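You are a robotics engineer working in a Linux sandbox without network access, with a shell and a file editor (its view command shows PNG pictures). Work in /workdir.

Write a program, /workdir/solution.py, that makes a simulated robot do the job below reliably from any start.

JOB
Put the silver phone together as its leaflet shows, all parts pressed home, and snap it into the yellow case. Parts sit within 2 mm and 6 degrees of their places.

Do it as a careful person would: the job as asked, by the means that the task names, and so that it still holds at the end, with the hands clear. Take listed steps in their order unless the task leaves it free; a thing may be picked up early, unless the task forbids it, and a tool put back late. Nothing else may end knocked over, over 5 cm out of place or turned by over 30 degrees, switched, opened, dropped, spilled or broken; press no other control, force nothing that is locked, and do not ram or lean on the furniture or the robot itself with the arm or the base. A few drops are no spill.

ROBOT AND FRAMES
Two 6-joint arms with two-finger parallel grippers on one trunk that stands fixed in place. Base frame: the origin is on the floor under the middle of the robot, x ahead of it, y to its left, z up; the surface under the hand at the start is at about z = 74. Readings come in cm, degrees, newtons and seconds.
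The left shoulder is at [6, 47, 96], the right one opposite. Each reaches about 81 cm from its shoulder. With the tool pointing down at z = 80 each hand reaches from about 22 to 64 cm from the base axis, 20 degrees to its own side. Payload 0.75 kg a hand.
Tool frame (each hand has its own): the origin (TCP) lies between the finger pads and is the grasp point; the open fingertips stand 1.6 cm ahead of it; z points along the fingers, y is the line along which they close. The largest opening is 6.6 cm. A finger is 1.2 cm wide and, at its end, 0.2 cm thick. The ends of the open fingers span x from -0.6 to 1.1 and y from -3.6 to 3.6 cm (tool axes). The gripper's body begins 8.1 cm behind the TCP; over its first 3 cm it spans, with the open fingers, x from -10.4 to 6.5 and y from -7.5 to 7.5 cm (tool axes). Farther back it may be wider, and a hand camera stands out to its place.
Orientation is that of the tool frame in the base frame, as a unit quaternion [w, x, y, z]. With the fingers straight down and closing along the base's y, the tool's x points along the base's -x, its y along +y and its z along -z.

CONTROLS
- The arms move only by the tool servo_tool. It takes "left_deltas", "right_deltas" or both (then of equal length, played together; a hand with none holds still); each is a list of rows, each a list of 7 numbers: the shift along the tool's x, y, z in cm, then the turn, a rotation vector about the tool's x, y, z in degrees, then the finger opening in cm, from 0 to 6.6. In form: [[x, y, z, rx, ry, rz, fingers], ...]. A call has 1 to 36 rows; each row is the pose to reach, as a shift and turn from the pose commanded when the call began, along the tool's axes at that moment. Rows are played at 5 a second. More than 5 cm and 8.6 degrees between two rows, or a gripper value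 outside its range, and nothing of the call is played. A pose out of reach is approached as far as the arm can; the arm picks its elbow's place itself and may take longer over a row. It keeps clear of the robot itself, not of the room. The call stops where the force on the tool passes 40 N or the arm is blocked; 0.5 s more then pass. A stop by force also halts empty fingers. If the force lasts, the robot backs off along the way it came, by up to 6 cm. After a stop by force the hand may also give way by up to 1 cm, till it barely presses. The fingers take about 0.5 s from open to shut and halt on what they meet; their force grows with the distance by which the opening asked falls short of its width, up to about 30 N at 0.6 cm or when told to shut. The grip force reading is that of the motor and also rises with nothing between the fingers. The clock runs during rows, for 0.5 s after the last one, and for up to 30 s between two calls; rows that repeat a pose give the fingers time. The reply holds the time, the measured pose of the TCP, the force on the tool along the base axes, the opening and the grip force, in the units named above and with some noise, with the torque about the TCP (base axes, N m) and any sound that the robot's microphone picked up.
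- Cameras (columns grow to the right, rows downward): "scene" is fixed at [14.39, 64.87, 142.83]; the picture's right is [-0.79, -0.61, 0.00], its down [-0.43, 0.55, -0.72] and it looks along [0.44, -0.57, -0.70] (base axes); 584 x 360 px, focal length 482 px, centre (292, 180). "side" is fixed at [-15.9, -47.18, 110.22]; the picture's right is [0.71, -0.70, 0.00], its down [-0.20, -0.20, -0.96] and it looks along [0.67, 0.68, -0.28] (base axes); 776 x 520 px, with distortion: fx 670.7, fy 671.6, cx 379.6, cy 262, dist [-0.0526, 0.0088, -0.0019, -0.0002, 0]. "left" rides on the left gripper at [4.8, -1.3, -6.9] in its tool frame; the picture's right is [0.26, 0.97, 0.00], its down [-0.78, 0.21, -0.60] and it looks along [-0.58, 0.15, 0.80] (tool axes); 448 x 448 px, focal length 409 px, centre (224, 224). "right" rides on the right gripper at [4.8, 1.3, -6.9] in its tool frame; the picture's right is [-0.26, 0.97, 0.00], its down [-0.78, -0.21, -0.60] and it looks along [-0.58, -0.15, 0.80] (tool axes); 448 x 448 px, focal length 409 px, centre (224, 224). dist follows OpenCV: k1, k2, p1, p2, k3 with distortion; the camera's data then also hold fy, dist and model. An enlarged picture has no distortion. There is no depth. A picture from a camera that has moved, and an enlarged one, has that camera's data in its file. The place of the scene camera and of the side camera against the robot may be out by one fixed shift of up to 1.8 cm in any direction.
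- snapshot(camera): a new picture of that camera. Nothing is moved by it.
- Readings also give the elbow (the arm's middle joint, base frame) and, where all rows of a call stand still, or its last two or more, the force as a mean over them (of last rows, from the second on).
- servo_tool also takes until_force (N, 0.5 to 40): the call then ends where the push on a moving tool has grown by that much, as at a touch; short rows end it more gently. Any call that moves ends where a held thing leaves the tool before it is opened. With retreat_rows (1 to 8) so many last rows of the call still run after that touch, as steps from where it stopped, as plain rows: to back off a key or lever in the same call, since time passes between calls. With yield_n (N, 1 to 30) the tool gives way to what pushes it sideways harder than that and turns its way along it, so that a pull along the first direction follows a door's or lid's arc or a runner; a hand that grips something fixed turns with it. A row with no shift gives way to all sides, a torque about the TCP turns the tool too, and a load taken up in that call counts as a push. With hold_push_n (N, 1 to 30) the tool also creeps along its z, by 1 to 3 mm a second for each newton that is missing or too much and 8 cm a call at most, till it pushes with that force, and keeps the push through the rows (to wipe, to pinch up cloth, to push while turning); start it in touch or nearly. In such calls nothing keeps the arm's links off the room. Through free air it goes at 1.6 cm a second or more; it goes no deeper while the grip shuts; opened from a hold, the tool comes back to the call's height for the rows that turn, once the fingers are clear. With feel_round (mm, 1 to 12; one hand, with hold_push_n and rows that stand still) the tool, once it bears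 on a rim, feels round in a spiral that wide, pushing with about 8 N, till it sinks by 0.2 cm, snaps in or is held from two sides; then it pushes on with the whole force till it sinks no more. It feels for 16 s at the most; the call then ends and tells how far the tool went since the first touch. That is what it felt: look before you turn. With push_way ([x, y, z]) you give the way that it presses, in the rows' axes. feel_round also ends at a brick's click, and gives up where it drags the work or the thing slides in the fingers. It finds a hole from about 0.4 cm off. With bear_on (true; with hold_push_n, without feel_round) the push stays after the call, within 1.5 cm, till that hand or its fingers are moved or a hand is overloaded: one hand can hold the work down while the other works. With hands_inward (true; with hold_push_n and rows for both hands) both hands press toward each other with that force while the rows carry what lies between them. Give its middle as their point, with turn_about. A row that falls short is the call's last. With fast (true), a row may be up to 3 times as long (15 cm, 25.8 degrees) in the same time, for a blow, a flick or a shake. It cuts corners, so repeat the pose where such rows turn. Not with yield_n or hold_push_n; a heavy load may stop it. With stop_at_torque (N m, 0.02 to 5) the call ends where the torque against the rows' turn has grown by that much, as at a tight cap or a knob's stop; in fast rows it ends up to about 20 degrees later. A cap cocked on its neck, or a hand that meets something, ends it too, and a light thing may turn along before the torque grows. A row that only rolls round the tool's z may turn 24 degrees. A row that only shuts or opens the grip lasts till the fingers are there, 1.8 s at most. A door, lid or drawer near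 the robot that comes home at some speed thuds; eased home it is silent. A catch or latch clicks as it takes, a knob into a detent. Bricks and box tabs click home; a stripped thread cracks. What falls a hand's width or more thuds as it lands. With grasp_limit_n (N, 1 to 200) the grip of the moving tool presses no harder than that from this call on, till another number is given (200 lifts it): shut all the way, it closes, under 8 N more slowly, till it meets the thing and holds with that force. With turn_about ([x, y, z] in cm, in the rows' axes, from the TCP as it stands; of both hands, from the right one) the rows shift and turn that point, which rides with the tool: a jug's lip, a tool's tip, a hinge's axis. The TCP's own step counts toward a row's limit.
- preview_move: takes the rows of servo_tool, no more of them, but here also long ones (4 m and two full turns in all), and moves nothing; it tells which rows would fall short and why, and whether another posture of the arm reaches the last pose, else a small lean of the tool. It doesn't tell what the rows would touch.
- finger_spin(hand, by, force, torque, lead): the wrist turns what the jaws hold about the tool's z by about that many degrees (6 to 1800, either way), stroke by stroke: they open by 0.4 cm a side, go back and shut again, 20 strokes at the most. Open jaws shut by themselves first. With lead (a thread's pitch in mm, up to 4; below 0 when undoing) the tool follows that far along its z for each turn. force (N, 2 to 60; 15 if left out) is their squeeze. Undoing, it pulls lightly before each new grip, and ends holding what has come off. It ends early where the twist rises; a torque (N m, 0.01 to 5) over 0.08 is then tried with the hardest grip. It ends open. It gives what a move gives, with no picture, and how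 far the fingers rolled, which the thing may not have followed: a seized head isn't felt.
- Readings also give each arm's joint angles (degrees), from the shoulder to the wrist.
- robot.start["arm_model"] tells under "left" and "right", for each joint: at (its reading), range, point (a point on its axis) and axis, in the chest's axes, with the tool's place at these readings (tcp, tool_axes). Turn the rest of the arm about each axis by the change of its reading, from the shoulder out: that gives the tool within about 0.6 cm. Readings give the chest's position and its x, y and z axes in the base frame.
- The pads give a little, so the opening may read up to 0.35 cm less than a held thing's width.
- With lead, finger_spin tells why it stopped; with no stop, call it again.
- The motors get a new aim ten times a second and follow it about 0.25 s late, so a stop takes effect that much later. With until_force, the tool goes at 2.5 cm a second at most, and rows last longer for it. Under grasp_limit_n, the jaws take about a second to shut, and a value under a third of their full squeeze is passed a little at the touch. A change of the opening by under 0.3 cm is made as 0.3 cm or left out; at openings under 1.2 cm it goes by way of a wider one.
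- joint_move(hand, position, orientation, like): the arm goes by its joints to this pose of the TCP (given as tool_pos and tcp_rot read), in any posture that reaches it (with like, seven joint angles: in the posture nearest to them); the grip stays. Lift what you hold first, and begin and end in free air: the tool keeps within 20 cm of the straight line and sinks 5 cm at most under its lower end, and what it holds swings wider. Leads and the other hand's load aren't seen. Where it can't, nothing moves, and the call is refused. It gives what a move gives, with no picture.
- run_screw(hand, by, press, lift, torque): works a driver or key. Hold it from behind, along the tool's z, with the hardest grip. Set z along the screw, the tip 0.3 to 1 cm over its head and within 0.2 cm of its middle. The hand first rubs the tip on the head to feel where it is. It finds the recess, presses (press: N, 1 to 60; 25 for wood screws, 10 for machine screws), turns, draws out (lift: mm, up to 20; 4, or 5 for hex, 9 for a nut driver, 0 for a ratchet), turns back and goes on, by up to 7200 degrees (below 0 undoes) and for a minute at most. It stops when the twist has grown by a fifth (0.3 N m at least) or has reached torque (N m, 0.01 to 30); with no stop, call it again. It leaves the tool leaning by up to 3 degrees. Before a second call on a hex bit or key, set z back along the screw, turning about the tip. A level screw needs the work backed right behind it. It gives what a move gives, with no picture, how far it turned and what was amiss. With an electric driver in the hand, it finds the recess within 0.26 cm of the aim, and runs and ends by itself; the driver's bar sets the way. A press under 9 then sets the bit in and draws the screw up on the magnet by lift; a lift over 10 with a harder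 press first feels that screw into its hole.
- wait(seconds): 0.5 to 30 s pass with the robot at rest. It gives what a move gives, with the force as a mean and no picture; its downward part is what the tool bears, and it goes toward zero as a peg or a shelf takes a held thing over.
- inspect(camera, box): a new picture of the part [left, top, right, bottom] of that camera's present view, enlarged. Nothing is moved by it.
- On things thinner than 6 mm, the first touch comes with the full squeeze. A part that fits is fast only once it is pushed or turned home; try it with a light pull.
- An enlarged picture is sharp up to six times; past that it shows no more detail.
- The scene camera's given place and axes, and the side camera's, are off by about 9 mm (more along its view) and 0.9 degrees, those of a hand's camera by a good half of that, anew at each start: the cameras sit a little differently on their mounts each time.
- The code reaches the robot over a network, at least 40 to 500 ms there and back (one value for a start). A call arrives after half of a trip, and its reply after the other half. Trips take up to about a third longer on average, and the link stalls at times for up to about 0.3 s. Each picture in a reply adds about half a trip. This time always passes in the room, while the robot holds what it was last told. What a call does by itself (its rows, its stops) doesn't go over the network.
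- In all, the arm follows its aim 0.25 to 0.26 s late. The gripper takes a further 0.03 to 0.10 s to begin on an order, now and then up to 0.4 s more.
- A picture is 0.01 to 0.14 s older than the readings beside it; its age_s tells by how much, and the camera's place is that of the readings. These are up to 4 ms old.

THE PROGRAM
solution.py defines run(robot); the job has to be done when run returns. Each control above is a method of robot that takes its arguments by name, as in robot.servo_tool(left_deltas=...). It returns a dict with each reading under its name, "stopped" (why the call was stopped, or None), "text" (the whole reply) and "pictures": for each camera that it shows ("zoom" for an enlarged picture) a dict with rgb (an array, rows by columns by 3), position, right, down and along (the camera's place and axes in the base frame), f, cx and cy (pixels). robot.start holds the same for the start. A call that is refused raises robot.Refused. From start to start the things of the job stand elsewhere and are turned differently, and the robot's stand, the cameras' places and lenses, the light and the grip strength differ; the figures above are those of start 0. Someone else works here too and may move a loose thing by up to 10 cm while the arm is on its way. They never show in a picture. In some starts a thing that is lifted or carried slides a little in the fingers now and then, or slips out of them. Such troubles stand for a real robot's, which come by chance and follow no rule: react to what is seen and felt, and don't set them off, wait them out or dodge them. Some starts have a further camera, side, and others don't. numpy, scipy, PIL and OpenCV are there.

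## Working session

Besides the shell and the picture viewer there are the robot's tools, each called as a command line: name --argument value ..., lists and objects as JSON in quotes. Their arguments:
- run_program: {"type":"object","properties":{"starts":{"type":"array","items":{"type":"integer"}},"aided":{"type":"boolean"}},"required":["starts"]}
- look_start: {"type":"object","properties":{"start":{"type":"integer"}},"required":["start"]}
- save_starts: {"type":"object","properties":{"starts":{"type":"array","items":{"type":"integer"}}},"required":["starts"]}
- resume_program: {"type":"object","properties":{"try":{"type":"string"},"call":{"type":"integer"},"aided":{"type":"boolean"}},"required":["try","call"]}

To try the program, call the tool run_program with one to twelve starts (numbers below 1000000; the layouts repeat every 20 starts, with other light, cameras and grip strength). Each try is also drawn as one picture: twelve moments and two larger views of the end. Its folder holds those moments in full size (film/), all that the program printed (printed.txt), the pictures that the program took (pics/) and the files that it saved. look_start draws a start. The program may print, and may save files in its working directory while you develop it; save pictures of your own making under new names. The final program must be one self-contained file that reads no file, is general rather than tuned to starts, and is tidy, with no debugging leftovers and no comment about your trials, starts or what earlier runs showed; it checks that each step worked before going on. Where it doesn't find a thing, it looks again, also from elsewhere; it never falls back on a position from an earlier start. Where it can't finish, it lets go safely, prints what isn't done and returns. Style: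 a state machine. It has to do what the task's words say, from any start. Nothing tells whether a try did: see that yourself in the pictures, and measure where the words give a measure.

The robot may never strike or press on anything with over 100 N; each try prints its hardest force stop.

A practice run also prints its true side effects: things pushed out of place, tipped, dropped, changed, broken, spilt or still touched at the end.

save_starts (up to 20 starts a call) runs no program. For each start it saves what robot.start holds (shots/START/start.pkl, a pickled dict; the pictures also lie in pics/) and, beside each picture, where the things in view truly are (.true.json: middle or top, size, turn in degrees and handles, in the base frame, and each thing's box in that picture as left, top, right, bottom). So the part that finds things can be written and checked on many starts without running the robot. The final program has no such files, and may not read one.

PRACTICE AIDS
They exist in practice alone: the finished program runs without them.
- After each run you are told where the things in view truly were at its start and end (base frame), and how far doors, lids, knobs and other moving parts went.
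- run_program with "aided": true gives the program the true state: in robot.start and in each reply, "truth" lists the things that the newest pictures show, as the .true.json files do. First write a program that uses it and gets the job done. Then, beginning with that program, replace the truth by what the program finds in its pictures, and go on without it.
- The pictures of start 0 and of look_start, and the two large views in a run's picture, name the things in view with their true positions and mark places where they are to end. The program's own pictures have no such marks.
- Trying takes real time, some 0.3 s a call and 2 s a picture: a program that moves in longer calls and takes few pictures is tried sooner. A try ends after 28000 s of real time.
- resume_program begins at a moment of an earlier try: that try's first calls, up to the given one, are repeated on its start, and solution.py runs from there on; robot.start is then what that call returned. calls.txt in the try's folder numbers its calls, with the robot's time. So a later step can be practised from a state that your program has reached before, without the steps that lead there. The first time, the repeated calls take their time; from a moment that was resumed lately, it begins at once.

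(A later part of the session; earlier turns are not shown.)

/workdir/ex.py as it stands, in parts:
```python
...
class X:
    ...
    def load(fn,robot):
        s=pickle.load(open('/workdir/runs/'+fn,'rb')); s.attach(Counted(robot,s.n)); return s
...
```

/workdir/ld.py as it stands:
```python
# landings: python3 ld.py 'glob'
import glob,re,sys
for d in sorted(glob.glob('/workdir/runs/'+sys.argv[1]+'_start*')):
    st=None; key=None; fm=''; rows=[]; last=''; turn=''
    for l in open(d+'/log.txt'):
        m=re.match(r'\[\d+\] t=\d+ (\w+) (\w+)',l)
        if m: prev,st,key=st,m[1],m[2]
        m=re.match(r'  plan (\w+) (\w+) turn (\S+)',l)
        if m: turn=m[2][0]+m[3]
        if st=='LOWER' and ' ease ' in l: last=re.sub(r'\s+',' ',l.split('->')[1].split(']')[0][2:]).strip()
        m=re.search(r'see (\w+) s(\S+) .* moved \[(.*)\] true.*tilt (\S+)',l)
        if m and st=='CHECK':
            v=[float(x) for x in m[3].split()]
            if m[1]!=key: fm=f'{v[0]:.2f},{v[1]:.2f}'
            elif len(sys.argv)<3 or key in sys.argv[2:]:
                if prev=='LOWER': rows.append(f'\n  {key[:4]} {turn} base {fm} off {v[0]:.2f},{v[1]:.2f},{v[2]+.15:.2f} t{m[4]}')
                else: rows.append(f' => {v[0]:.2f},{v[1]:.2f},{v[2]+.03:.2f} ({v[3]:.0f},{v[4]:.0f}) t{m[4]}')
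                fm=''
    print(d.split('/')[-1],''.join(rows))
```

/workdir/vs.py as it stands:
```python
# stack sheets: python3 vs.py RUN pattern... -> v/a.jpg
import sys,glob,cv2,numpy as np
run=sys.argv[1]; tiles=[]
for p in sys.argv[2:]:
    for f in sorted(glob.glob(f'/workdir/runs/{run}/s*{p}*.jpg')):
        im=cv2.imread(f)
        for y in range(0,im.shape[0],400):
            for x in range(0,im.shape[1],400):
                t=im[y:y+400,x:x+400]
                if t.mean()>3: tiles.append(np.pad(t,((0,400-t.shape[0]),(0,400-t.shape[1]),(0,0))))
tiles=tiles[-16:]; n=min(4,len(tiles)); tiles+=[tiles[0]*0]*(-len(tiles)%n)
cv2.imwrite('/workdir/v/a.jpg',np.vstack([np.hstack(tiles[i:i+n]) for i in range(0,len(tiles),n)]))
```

View /workdir/v/a.jpg

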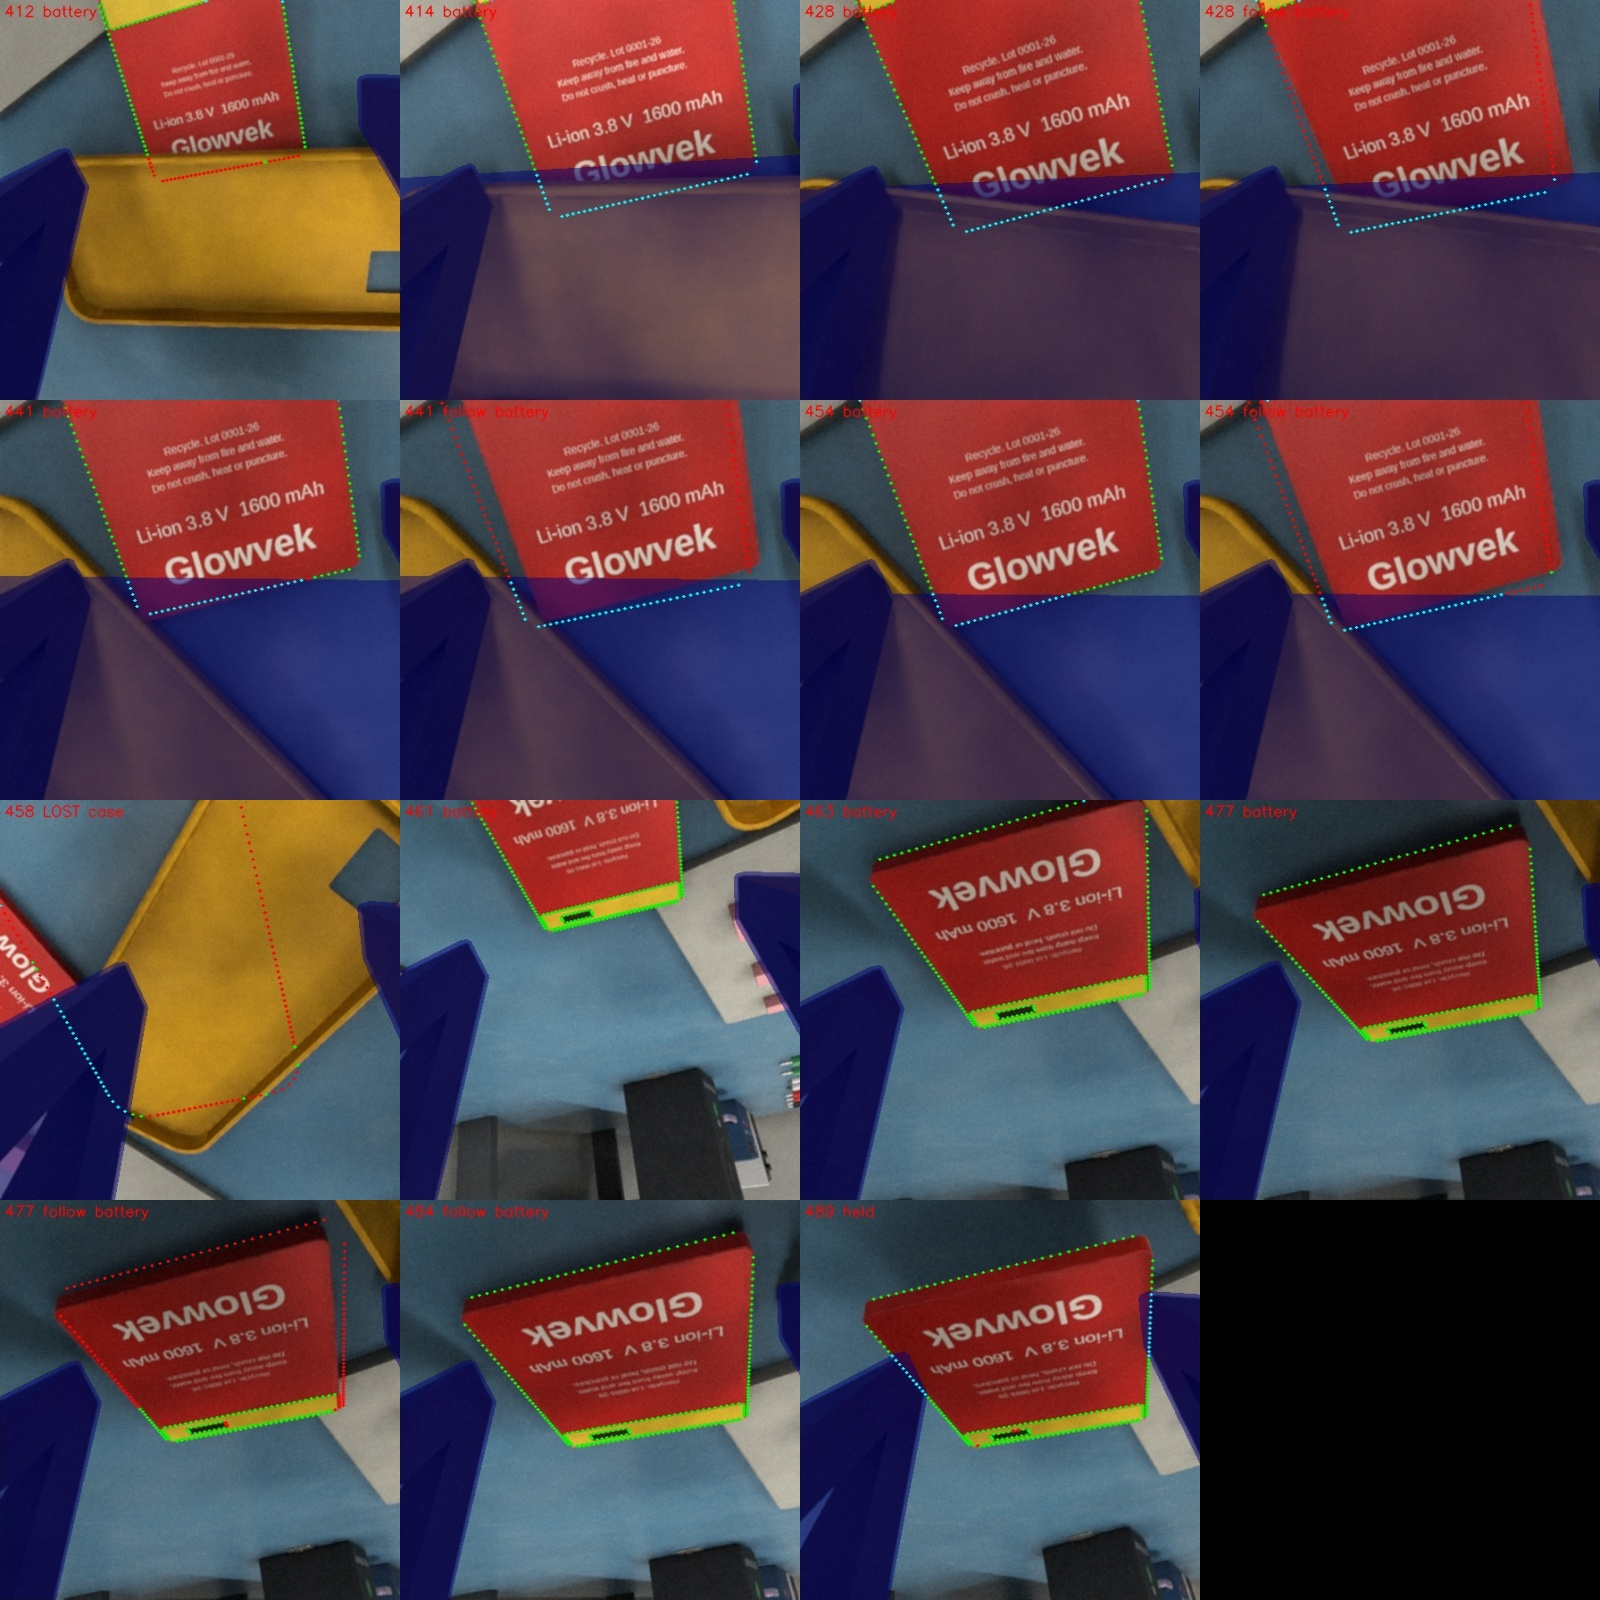

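```bash
cd /workdir && sed -n '/^\[71\]/,/^\[11[0-9]\]/p' runs/047_start13/log.txt | cut -c1-200 | head -30; echo; sed -n '/CHOOSE frame/,$p' runs/047_start4/log.txt | cut -c1-200 | head -48; grep -l "left the tool" runs/*/log.txt
```

```text
[71] t=119 CHOOSE logic
  plan frame right turn 0 at [0.6  2.86 0.44] lean 12 cost 6.87 site (30.00,-4.00,74.00) yaw -75.4 tilt 0.0 cpu 0.6
[71] t=119 GRASP logic
  [74] see frame s0.93 v0.60 (23.64,-9.88,74.02) yaw -75.4 tilt 0.1 moved [-0.05  0.19  0.03 -0.17 -0.12 -0.05] true [23.7, -9.8] z[74.0, 74.6] yaw -76.0 tilt 0
  [76] see frame s0.86 v0.40 (23.62,-9.91,74.03) yaw -75.5 tilt 0.2 moved [ 0.03 -0.    0.02  0.1   0.07 -0.06] true [23.7, -9.8] z[74.0, 74.6] yaw -76.0 tilt 0
  [76] ease 0 calls [-0.09 -0.01 -0.04 -0.09] -> [-0.09 -0.01 -0.04 -0.09] 0.0
  [80] ease 3 calls [ 0.01 -0.05 -0.11  0.13] -> [0.05 0.01 0.02 0.04] 0.054365447742867445
  [81] follow frame s0.86 v0.34 [-0.01  0.   -0.    0.09 -0.01 -0.04]
  [83] stopped: stopped in row 1 (right hand): the force on the tool passed its limit at 40 N (the readings are from after the stop); the commanded pose is now the measured one
  TROUBLE stopped in row 1 (right hand): the force on the tool passed its limit at 40 N (the readings are from after the stop); the commanded pose is now the measured one
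[83] t=145 BACK_OFF logic
[85] t=149 LOWER logic
  [87] held s0.90 v0.19 moved [ 0.02  0.02 -0.08  1.3  -0.38 -0.16] opening 0.08 (30.04,-4.15,78.03) yaw -75.5 tilt 1.5 true [30.2, -4.1] z[77.9, 78.7] yaw -76.0 tilt 1
  [90] ease 1 calls [-0.06  0.02 -0.12  0.01] -> [ 0.02 -0.05 -0.05 -0.07] 0.0
  [95] see frame s0.91 v0.63 (29.98,-3.88,74.02) yaw -75.4 tilt 0.2 moved [-0.12  0.01  0.02 -0.14 -0.08 -0.04] true [30.1, -3.9] z[74.0, 74.6] yaw -76.0 tilt 0
[95] t=164 CHOOSE logic
  plan logic left turn -90 at [ 0.    0.   -0.19] lean 0 cost 1.00 seat cpu 0.0
[95] t=164 GRASP logic
  [99] see logic s0.91 v1.00 (34.41,6.62,75.36) yaw -107.4 tilt 0.1 moved [ 0.02  0.03  0.06 -0.12 -0.01  0.2 ] true [34.6, 6.6] z[75.3, 75.6] yaw -108.0 tilt 0
  [101] see logic s0.92 v1.00 (34.44,6.63,75.33) yaw -107.5 tilt 0.3 moved [-0.02  0.02 -0.03  0.04 -0.28 -0.08] true [34.6, 6.6] z[75.3, 75.6] yaw -108.0 tilt 0
  [101] ease 0 calls [-0.   -0.01  0.16  0.27] -> [-0.   -0.01  0.16  0.27] 0.16043036028766267
  [102] ease 0 calls [ 0.05 -0.05  0.02  0.1 ] -> [ 0.05 -0.05  0.02  0.1 ] 0.019819728224319988
  [103] follow logic s0.92 v1.00 [ 0.02 -0.    0.01 -0.02  0.09 -0.01]
  [108] held s0.89 v0.87 moved [-0.   -0.09  0.   -0.34  0.47 -0.36] opening 2.13 (34.21,7.00,77.96) yaw -107.9 tilt 1.2 true [34.4, 6.9] z[77.9, 78.3] yaw -108.0 tilt 1
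[108] t=188 LOWER logic
  [110] see frame s0.90 v0.41 (29.99,-3.85,74.05) yaw -75.4 tilt 0.3 moved [-0.04  0.    0.05 -0.25  0.04  0.05] true [30.1, -3.9] z[74.0, 74.6] yaw -76.0 tilt 0
  [112] held s0.82 v0.87 moved [ 0.    0.   -0.   -0.04 -0.24  0.08] opening 2.13 (29.28,-1.05,78.70) yaw -75.2 tilt 0.5 true [29.4, -1.1] z[78.7, 79.0] yaw -75.0 tilt 0
  [115] held s0.90 v0.86 moved [-0.    0.    0.01 -0.04  0.39 -0.01] opening 2.13 (29.19,-0.82,74.59) yaw -75.3 tilt 1.1 true [29.4, -0.8] z[74.5, 74.9] yaw -75.0 tilt 1
  [115] follow frame s0.96 v0.21 [-0.02 -0.01 -0.04  0.05 -0.12  0.06]
  [120] ease 5 calls [ 0.05 -0.21  0.05  0.01] -> [ 0.   -0.    0.02  0.12] 0.05103131843299025

[573] t=894 CHOOSE frame
  [576] see case s1.00 v0.99 (46.38,-6.85,73.94) yaw 103.0 tilt 0.7 moved [  3.16   1.79  -0.1    5.05   1.76 -48.22] true [47.1, -6.8] z[74.0, 74.9] yaw 103.0 tilt 0
  plan frame right turn 0 at [0.   0.   0.26] lean -12 cost 1.49 seat cpu 0.6
[576] t=898 SIZE_UP frame
  [578] see case s1.00 v0.49 (46.26,-6.84,73.96) yaw 103.1 tilt 0.1 moved [ 0.04  0.13 -0.03 -0.08 -0.08  0.21] true [47.1, -6.8] z[74.0, 74.9] yaw 103.0 tilt 0
[578] t=903 GRASP frame
  [581] see frame s1.00 v0.51 (31.01,-2.44,74.08) yaw -83.9 tilt 0.3 moved [-0.02  0.03  0.01  0.25  0.34  0.06] true [31.9, -2.5] z[74.0, 74.6] yaw -84.0 tilt 0
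  [583] see frame s1.00 v0.54 (31.01,-2.44,74.06) yaw -83.9 tilt 0.3 moved [ 0.    0.02 -0.01  0.07  0.42 -0.04] true [31.9, -2.5] z[74.0, 74.6] yaw -84.0 tilt 0
  [584] ease 1 calls [-0.09 -0.2  -0.27 -0.33] -> [ 0.11  0.04  0.01 -0.28] 0.00825387745184969
  [585] ease 0 calls [-0.01 -0.11 -0.05 -0.16] -> [-0.01 -0.11 -0.05 -0.16] 0.0
  [586] follow frame s1.00 v0.52 [ 0.05 -0.01  0.01 -0.13  0.08 -0.05]
  [591] held s1.00 v0.47 moved [-0.    0.01 -0.    0.16 -0.15 -0.09] opening 5.81 (30.89,-2.68,77.38) yaw -84.2 tilt 0.2 true [31.7, -2.7] z[77.3, 78.0] yaw -84.0 tilt 0
[591] t=924 LOWER frame
  [594] see case s0.76 v0.17 (45.83,-8.09,74.00) yaw 102.9 tilt 0.0 moved [-1.12  0.74  0.01 -0.01 -0.02 -0.21] true [47.1, -6.8] z[74.0, 74.9] yaw 103.0 tilt 0
  [596] held s0.98 v0.47 moved [-0.   -0.   -0.   -0.    0.01  0.01] opening 5.81 (45.69,-8.04,77.71) yaw 102.8 tilt 0.2 true [46.5, -8.0] z[77.7, 78.4] yaw 103.0 tilt 0
  [599] held s0.94 v0.46 moved [-0.12 -0.01  0.01 -0.2  -0.45 -0.1 ] opening 5.81 (45.78,-8.18,75.03) yaw 102.5 tilt 0.3 true [46.6, -8.0] z[75.0, 75.7] yaw 102.0 tilt 0
  [619] ease 20 calls [ 0.05  0.09  0.02 -0.34] -> [-0.05 -0.14 -0.1  -0.18] inf
  [620] held s0.97 v0.47 moved [ 0.14  0.   -0.01  0.25  0.24  0.1 ] opening 5.81 (45.85,-7.82,75.14) yaw 102.8 tilt 0.2 true [46.7, -7.8] z[75.2, 75.8] yaw 102.0 tilt 0
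  [623] ease 3 calls [-0.02 -0.28 -0.09 -0.12] -> [ 0.01 -0.04  0.07 -0.03] 0.12445811717135769
[625] t=979 CHECK frame
  [628] see case s0.75 v0.69 (45.79,-7.08,74.13) yaw 103.1 tilt 0.3 moved [ 0.99 -0.19  0.13 -0.06  0.3   0.2 ] true [47.1, -6.8] z[74.0, 74.9] yaw 103.0 tilt 0
  [628] see frame s0.70 v0.54 (45.92,-7.58,74.39) yaw 104.3 tilt 3.6 moved [-0.51 -0.01 -0.04  1.44 -3.66  1.24] true [46.7, -8.0] z[74.9, 75.5] yaw 103.0 tilt 0
[628] t=982 PRESS frame
  [633] ease 2 calls [ 0.06  0.01 -0.27 -0.08] -> [-0.03 -0.09 -0.24 -0.17] 0.0
  [635] bear 5 [ 0.53 -0.03  0.56] low 0.54 [ 0.1 -2.8 15.8]
  [637] bear 14.0 [ 0.38 -0.07  0.6 ] low 0.49 [-4.  -7.2 19.5]
  [639] bear 21.0 [0.38 0.01 0.57] low 0.49 [-0.5 -3.7 27. ]
  [641] bear 27.0 [0.33 0.02 0.6 ] low 0.47 [10.   8.  34.5]
[642] t=1008 CHECK frame
  [644] see case s0.88 v0.65 (46.14,-7.45,74.56) yaw 103.0 tilt 0.2 moved [-0.43 -0.25  0.55 -0.16  0.16 -0.17] true [47.1, -6.8] z[74.0, 74.9] yaw 103.0 tilt 0
  [644] see frame s0.80 v0.51 (46.32,-8.04,74.80) yaw 105.2 tilt 5.1 moved [-0.61 -0.04  0.06  2.32 -4.84  2.23] true [46.8, -7.7] z[74.9, 75.5] yaw 102.0 tilt 0
[644] t=1010 PRESS frame
  [647] ease 0 calls [ 0.03 -0.03 -0.02 -0.1 ] -> [ 0.03 -0.03 -0.02 -0.1 ] 0.0
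  [649] bear 5 [ 0.44 -0.24  0.15] low 0.11 [ 5.2  2.6 14.5]
  [651] bear 15.0 [ 0.14 -0.04  0.15] low 0.07 [-0.4 -2.9 20.5]
  [653] bear 22.0 [ 0.03 -0.05  0.24] low 0.07 [-5.9 -6.2 23.6]
  [655] bear 28.0 [0.08 0.04 0.14] low 0.04 [-4.  -3.9 29.8]
  [660] ease 0 calls [-0.01  0.02 -0.08  0.06] -> [-0.01  0.02 -0.08  0.06] 0.0
  [662] bear 15.0 [-0.01  0.08  0.18] low 0.05 [ 2.9  1.8 22.1]
  [664] bear 22.0 [-0.07  0.09  0.22] low 0.04 [ 1.6  1.  24.8]
  [666] bear 28.0 [0.05 0.1  0.34] low 0.01 [ 4.5  4.4 35.7]
  [670] ease 0 calls [-0.    0.01 -0.06  0.13] -> [-0.    0.01 -0.06  0.13] 0.0
  [672] bear 15.0 [ 0.02 -0.04  0.07] low -0.06 [ 6.3  7.3 20.9]
  [674] bear 22.0 [0.06 0.02 0.01] low -0.07 [-0.4 -0.6 26. ]
  [676] bear 28.0 [0.08 0.01 0.  ] low -0.11 [ 2.1  2.4 31.9]
[677] t=1073 CHECK frame
  [679] see case s0.95 v0.33 (46.22,-7.63,74.31) yaw 103.2 tilt 0.7 moved [-0.2  -0.04 -0.26  0.89 -0.2   0.25] true [47.1, -6.8] z[74.0, 74.9] yaw 103.0 tilt 0
  [679] see frame s0.81 v0.41 (46.24,-7.77,74.52) yaw 102.8 tilt 1.5 moved [-0.14  0.02  0.03  0.61  0.79 -0.44] true [46.8, -7.6] z[74.8, 75.7] yaw 103.0 tilt 2
runs/023_start5/log.txt
runs/031_start12/log.txt
runs/040_start1/log.txt
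runs/040_start11/log.txt
runs/040_start3/log.txt
runs/045_start3/log.txt
runs/047_start4/log.txt
runs/047_start6/log.txt
```

```bash
cd /workdir && python3 vs.py 047_start13 0071; python3 ld.py '047_*' earpiece motor speaker | cut -c1-200
```

```text
(no output)
```

View /workdir/v/a.jpg

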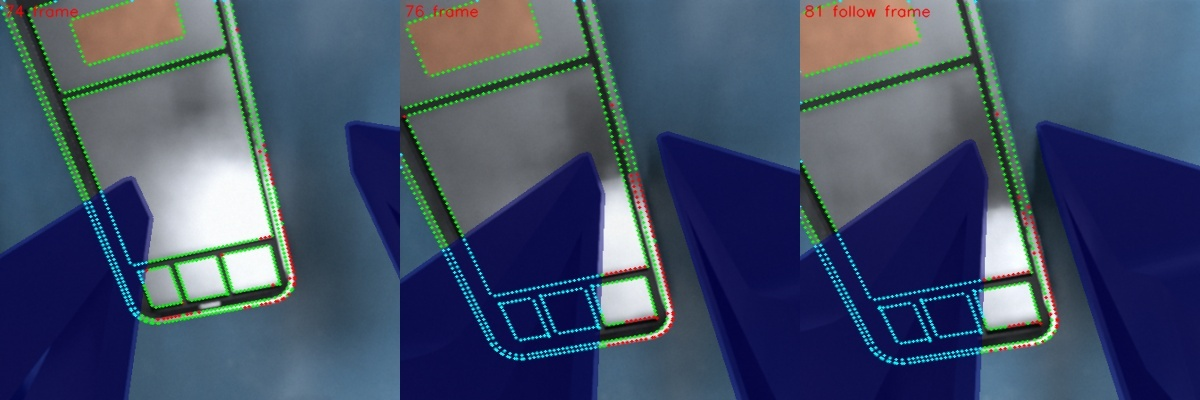

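```bash
cd /workdir && cat ld.py; python3 ld.py '04[067]_start*' earpiece motor speaker | cut -c1-200
```

```text
# landings: python3 ld.py 'glob'
import glob,re,sys
for d in sorted(glob.glob('/workdir/runs/'+sys.argv[1]+'_start*')):
    st=None; key=None; fm=''; rows=[]; last=''; turn=''
    for l in open(d+'/log.txt'):
        m=re.match(r'\[\d+\] t=\d+ (\w+) (\w+)',l)
        if m: prev,st,key=st,m[1],m[2]
        m=re.match(r'  plan (\w+) (\w+) turn (\S+)',l)
        if m: turn=m[2][0]+m[3]
        if st=='LOWER' and ' ease ' in l: last=re.sub(r'\s+',' ',l.split('->')[1].split(']')[0][2:]).strip()
        m=re.search(r'see (\w+) s(\S+) .* moved \[(.*)\] true.*tilt (\S+)',l)
        if m and st=='CHECK':
            v=[float(x) for x in m[3].split()]
            if m[1]!=key: fm=f'{v[0]:.2f},{v[1]:.2f}'
            elif len(sys.argv)<3 or key in sys.argv[2:]:
                if prev=='LOWER': rows.append(f'\n  {key[:4]} {turn} base {fm} off {v[0]:.2f},{v[1]:.2f},{v[2]+.15:.2f} t{m[4]}')
                else: rows.append(f' => {v[0]:.2f},{v[1]:.2f},{v[2]+.03:.2f} ({v[3]:.0f},{v[4]:.0f}) t{m[4]}')
                fm=''
    print(d.split('/')[-1],''.join(rows))
```

```bash
cd /workdir && python3 ld.py '04[067]' earpiece motor speaker | cut -c1-200
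```

```text
040_start0 
040_start1 
040_start11 
  earp l0 base -0.03,-0.04 off 0.04,0.03,0.20 t2 => 0.02,0.03,0.02 (-0,-3) t0
040_start3 
040_start8 
  earp l0 base -0.02,-0.04 off 0.02,0.01,0.18 t0 => -0.04,-0.00,0.08 (1,-1) t0
  moto r180 base 0.03,-0.02 off 0.02,-0.03,0.14 t13 => -0.02,0.03,-0.09 (2,1) t0
  spea r0 base 0.01,0.01 off -0.00,0.06,0.20 t2 => -0.01,0.05,0.12 (6,-0) t7
040_start9 Traceback (most recent call last):
  File "/workdir/ld.py", line 5, in <module>
    for l in open(d+'/log.txt'):
             ~~~~^^^^^^^^^^^^^^
FileNotFoundError: [Errno 2] No such file or directory: '/workdir/runs/046_start8/log.txt'
```

```bash
cd /workdir && python3 ld.py '047' earpiece motor speaker | cut -c1-200; sed -n '/GRASP earpiece/,/NEXT_STEP earpiece/p' runs/047_start13/log.txt | cut -c1-200;  python3 vs.py 047_start13 lower_earp check_earp
```

```text
047_start13 
  earp l0 base -0.08,-0.06 off -0.12,-0.01,0.24 t9 => -0.10,-0.01,0.18 (-2,3) t11 => -0.12,-0.01,0.22 (-2,4) t11
  moto r0 base 0.05,-0.05 off 0.01,-0.02,0.11 t6 => 0.04,-0.04,-0.02 (-1,-0) t0
  spea r0 base 0.02,0.02 off -0.07,-0.01,0.24 t1 => -0.06,-0.02,0.10 (0,1) t0
047_start2 
  earp l180 base 0.01,0.02 off 0.00,0.01,0.09 t4 => 0.01,-0.01,0.01 (-1,1) t0
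  moto r90 base 0.02,0.03 off 0.02,0.03,0.10 t5 => 0.04,0.01,-0.04 (-1,-1) t0
  spea r90 base 0.03,0.07 off 0.01,0.00,0.03 t0 => -0.02,-0.03,0.02 (-0,0) t0
047_start4 
  earp l0 base 0.02,-0.03 off -0.01,-0.01,0.11 t1 => -0.02,0.00,0.06 (3,-1) t0
  moto r180 base -0.00,-0.02 off 0.03,0.01,0.10 t6 => 0.02,0.01,-0.04 (1,1) t0
  spea r0 base 0.00,0.03 off 0.02,-0.02,0.06 t0 => 0.03,0.03,0.04 (0,-0) t0
047_start6 
047_start7 
  earp l180 base -0.00,0.01 off 0.01,0.01,0.09 t7 => 0.04,0.01,0.08 (-1,0) t0
  moto r180 base 0.06,-0.05 off -0.02,0.07,0.10 t1 => -0.04,0.07,-0.13 (3,1) t0
  spea r0 base -0.01,-0.02 off -0.02,-0.03,0.15 t0 => -0.03,-0.02,0.05 (-1,0) t0
047_start9 
  earp l0 base 0.02,0.01 off 0.02,0.01,0.06 t1 => -0.03,0.00,0.05 (3,-3) t0
  moto r0 base 0.04,-0.04 off 0.01,-0.02,0.14 t1 => 0.02,-0.01,-0.05 (-3,-1) t0
  spea r0 base -0.01,-0.03 off -0.05,-0.00,0.21 t1 => 0.01,-0.03,0.03 (-0,-2) t0
[170] t=286 GRASP earpiece
  [172] see earpiece s1.00 v1.00 (29.89,19.02,75.26) yaw -17.5 tilt 0.2 moved [-0.09 -0.04 -0.04  0.05  0.24  0.03] true [30.1, 19.0] z[75.3, 75.7] yaw -18.0 tilt 0
  [174] see earpiece s1.00 v1.00 (29.88,19.05,75.29) yaw -17.5 tilt 0.2 moved [-0.04  0.01 -0.01 -0.    0.24  0.02] true [30.1, 19.0] z[75.3, 75.7] yaw -18.0 tilt 0
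  [174] ease 0 calls [ 0.06 -0.05  0.08 -0.07] -> [ 0.06 -0.05  0.08 -0.07] 0.08159936500869946
  [176] ease 1 calls [ 0.06  0.01 -0.07 -0.13] -> [-0.02  0.02  0.    0.1 ] 0.00332411620452433
  [177] follow earpiece s1.00 v1.00 [ 0.01 -0.02  0.02 -0.02  0.13  0.01]
  [182] held s1.00 v0.82 moved [0.03 0.01 0.01 0.54 0.26 0.45] opening 2.04 (29.50,19.44,77.88) yaw -17.2 tilt 2.1 true [29.7, 19.4] z[77.8, 78.3] yaw -18.0 tilt 1
[182] t=306 LOWER earpiece
  [184] see frame s0.93 v0.62 (29.91,-3.59,74.05) yaw -75.7 tilt 0.2 moved [-0.03  0.01  0.03  0.25 -0.02 -0.01] true [30.1, -3.6] z[74.0, 74.6] yaw -76.0 tilt 0
  [186] held s1.00 v0.82 moved [-0.01 -0.01  0.01 -0.73 -0.46 -0.25] opening 2.04 (27.43,1.13,78.35) yaw -75.9 tilt 0.8 true [27.6, 1.2] z[78.3, 78.7] yaw -76.0 tilt 1
  [189] held s0.84 v0.82 moved [ 0.02  0.01 -0.01  1.18 -2.39  0.39] opening 2.04 (27.45,1.08,74.63) yaw -75.5 tilt 2.9 true [27.6, 1.1] z[74.6, 75.0] yaw -76.0 tilt 0
  [189] follow frame s0.72 v0.23 [ 0.02 -0.   -0.07 -0.09  0.08  0.09]
  [192] ease 3 calls [-0.03 -0.01 -0.2   0.11] -> [ 0.04 -0.04  0.04  0.09] 0.06395623134578443
[194] t=326 CHECK earpiece
  [196] see frame s0.88 v0.57 (29.82,-3.54,74.03) yaw -75.6 tilt 0.1 moved [-0.08 -0.06  0.01  0.09  0.17  0.08] true [30.0, -3.5] z[74.0, 74.6] yaw -76.0 tilt 0
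  [196] see earpiece s1.00 v1.00 (27.30,1.25,74.38) yaw -76.2 tilt 3.8 moved [-0.12 -0.01  0.09 -1.01  3.59 -0.58] true [27.5, 1.3] z[74.1, 74.7] yaw -76.0 tilt 9
[196] t=327 PRESS earpiece
  [200] ease 1 calls [ 0.03 -0.11 -0.06  0.31] -> [ 0.05  0.05  0.01 -0.12] 0.0062925153396236055
  [202] bear 14.0 [-0.04 -0.02  0.18] low 0.16 [-0.4 -0.6 22. ]
  [204] bear 21.0 [-0.09  0.03  0.18] low 0.12 [ 3.9 -7.2 26.7]
  [206] bear 27.0 [-0.07  0.    0.16] low 0.12 [ 1.2 -2.8 33.8]
[207] t=348 CHECK earpiece
  [209] see frame s0.87 v0.58 (29.74,-3.36,74.07) yaw -75.7 tilt 0.0 moved [-0.22 -0.05  0.05  0.04  0.07 -0.05] true [29.9, -3.4] z[74.0, 74.6] yaw -76.0 tilt 0
  [209] see earpiece s0.80 v1.00 (27.22,1.41,74.36) yaw -76.5 tilt 3.7 moved [-0.1  -0.01  0.15 -1.67  3.23 -0.83] true [27.4, 1.4] z[74.1, 74.7] yaw -76.0 tilt 11
[209] t=350 PRESS earpiece
  [212] ease 0 calls [ 0.05 -0.05  0.04 -0.05] -> [ 0.05 -0.05  0.04 -0.05] 0.03544861073206107
  [214] bear 5 [ 0.04 -0.06  0.11] low 0.09 [ 1.5 -1.5 15.2]
  [216] bear 15.0 [ 0.02 -0.05  0.13] low 0.08 [ 4.9 -8.3 23.8]
  [218] bear 22.0 [ 0.   -0.03  0.12] low 0.07 [ 4.6 -8.6 27.5]
  [220] bear 28.0 [ 0.   -0.03  0.12] low 0.06 [  5.5 -12.3  37.6]
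[221] t=375 CHECK earpiece
  [223] see frame s0.88 v0.57 (29.70,-3.33,74.04) yaw -75.7 tilt 0.2 moved [-0.11 -0.04  0.01 -0.02  0.17 -0.  ] true [29.9, -3.3] z[74.0, 74.6] yaw -76.0 tilt 0
  [223] see earpiece s0.78 v1.00 (27.17,1.47,74.38) yaw -76.5 tilt 4.1 moved [-0.12 -0.01  0.19 -1.57  3.67 -0.8 ] true [27.4, 1.5] z[74.1, 74.7] yaw -76.0 tilt 11
[223] t=377 NEXT_STEP earpiece
```

View /workdir/v/a.jpg

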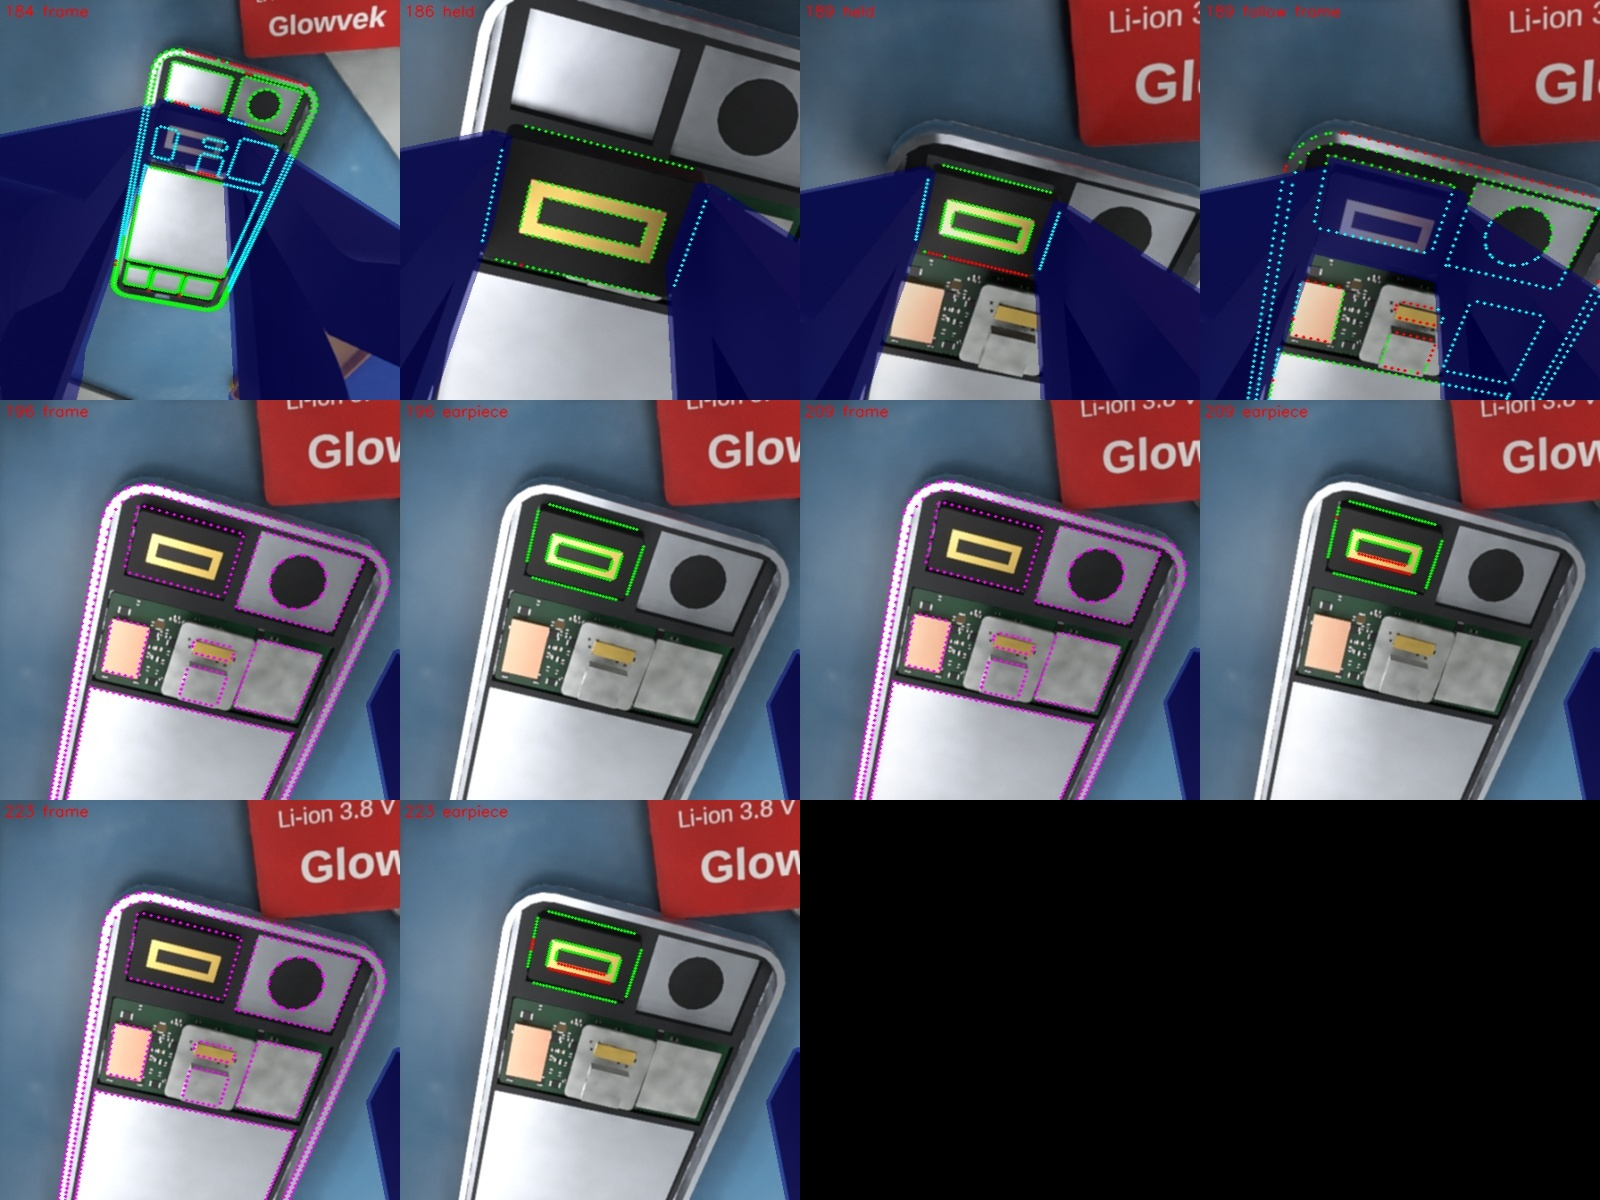

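```bash
cd /workdir && cat > t20.py <<'P'
import pickle,glob,sys,numpy as np
np.set_printoptions(precision=2,suppress=True,linewidth=200)
for d in sorted(glob.glob(f'runs/{sys.argv[1]}_start*')):
    R=pickle.load(open(d+'/rec.pkl','rb')); out=[]
    for a,b,c in zip(R,R[1:],R[2:]):
        if b['who']=='jaws' and b['load'] and not c['load']:
            out.append(f"{b['load'][:4]}:{a['who'][0]}{b['tool'][:3,3]-a['tool'][:3,3]}")
    print(d[5:],' '.join(out))
P
python3 t20.py 047
```

```text
047_start13 fram:e[ 0.02 -0.01  0.02] logi:e[ 0.03  0.03 -0.01] shie:e[-0.01  0.03  0.01] earp:e[-0.03  0.   -0.01] came:e[0.05 0.01 0.01] batt:g[0.01 0.02 0.01] char:e[0.   0.   0.01] moto:e[0. 0. 0.] spea:e[0.   0.   0.01] batt:e[0.   0.   0.02] scre:e[-0.05  0.    0.03] fram:e[0.03 0.07 0.02]
047_start2 fram:e[0.05 0.   0.02] logi:e[ 0.01 -0.06 -0.01] shie:e[-0.01 -0.04  0.01] fram:g[0.02 0.05 0.02] earp:e[ 0.02 -0.08  0.  ] came:e[0.05 0.1  0.02] char:e[-0.04  0.04  0.01] moto:e[ 0.01 -0.02 -0.02] spea:e[ 0.03 -0.01  0.01] batt:e[ 0.    0.09 -0.09] scre:e[ 0.   -0.04  0.  ] fram:e[0.03 0.   0.  ]
047_start4 fram:e[-0.01  0.04  0.01] logi:e[-0.02 -0.02  0.  ] shie:e[0.03 0.01 0.  ] earp:e[-0.05 -0.01  0.01] came:e[-0.03  0.05  0.  ] char:e[-0.02  0.    0.06] moto:e[-0.09  0.06  0.01] spea:e[0.01 0.01 0.01] batt:g[0.04 0.08 0.07] batt:e[-0.03  0.03  0.02] scre:e[ 0.05 -0.01  0.03] fram:e[ 0.06 -0.01  0.06] fram:e[-0.03 -0.06  0.01]
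047_start6 fram:g[-0.09  0.11 -0.01] logi:e[ 0.    0.01 -0.02] shie:e[0.01 0.   0.01] earp:j[-0.03  0.    0.03]
047_start7 fram:g[0.01 0.02 0.02] logi:e[-0.02  0.01  0.01] shie:g[ 0.01 -0.01  0.02] earp:e[-0.01 -0.01  0.01] came:e[ 0.07 -0.03  0.03] char:e[0.01 0.01 0.03] moto:e[-0.01  0.01  0.01] spea:e[0.   0.01 0.01] batt:g[ 0.02 -0.01  0.01] scre:e[-0.07  0.06  0.02] case:g[ 0.07 -0.01  0.03] fram:g[ 0.02 -0.01  0.01]
047_start9 fram:e[-0.05 -0.07  0.04] logi:e[ 0.01 -0.01  0.01] shie:e[0.   0.01 0.01] earp:e[0.   0.01 0.02] came:e[0. 0. 0.] char:e[-0.03  0.01 -0.01] moto:e[0. 0. 0.] spea:e[-0.01  0.02  0.01] batt:e[ 0.   -0.02  0.  ] scre:e[-0.01  0.    0.01] fram:e[-0.03 -0.02  0.  ]
```

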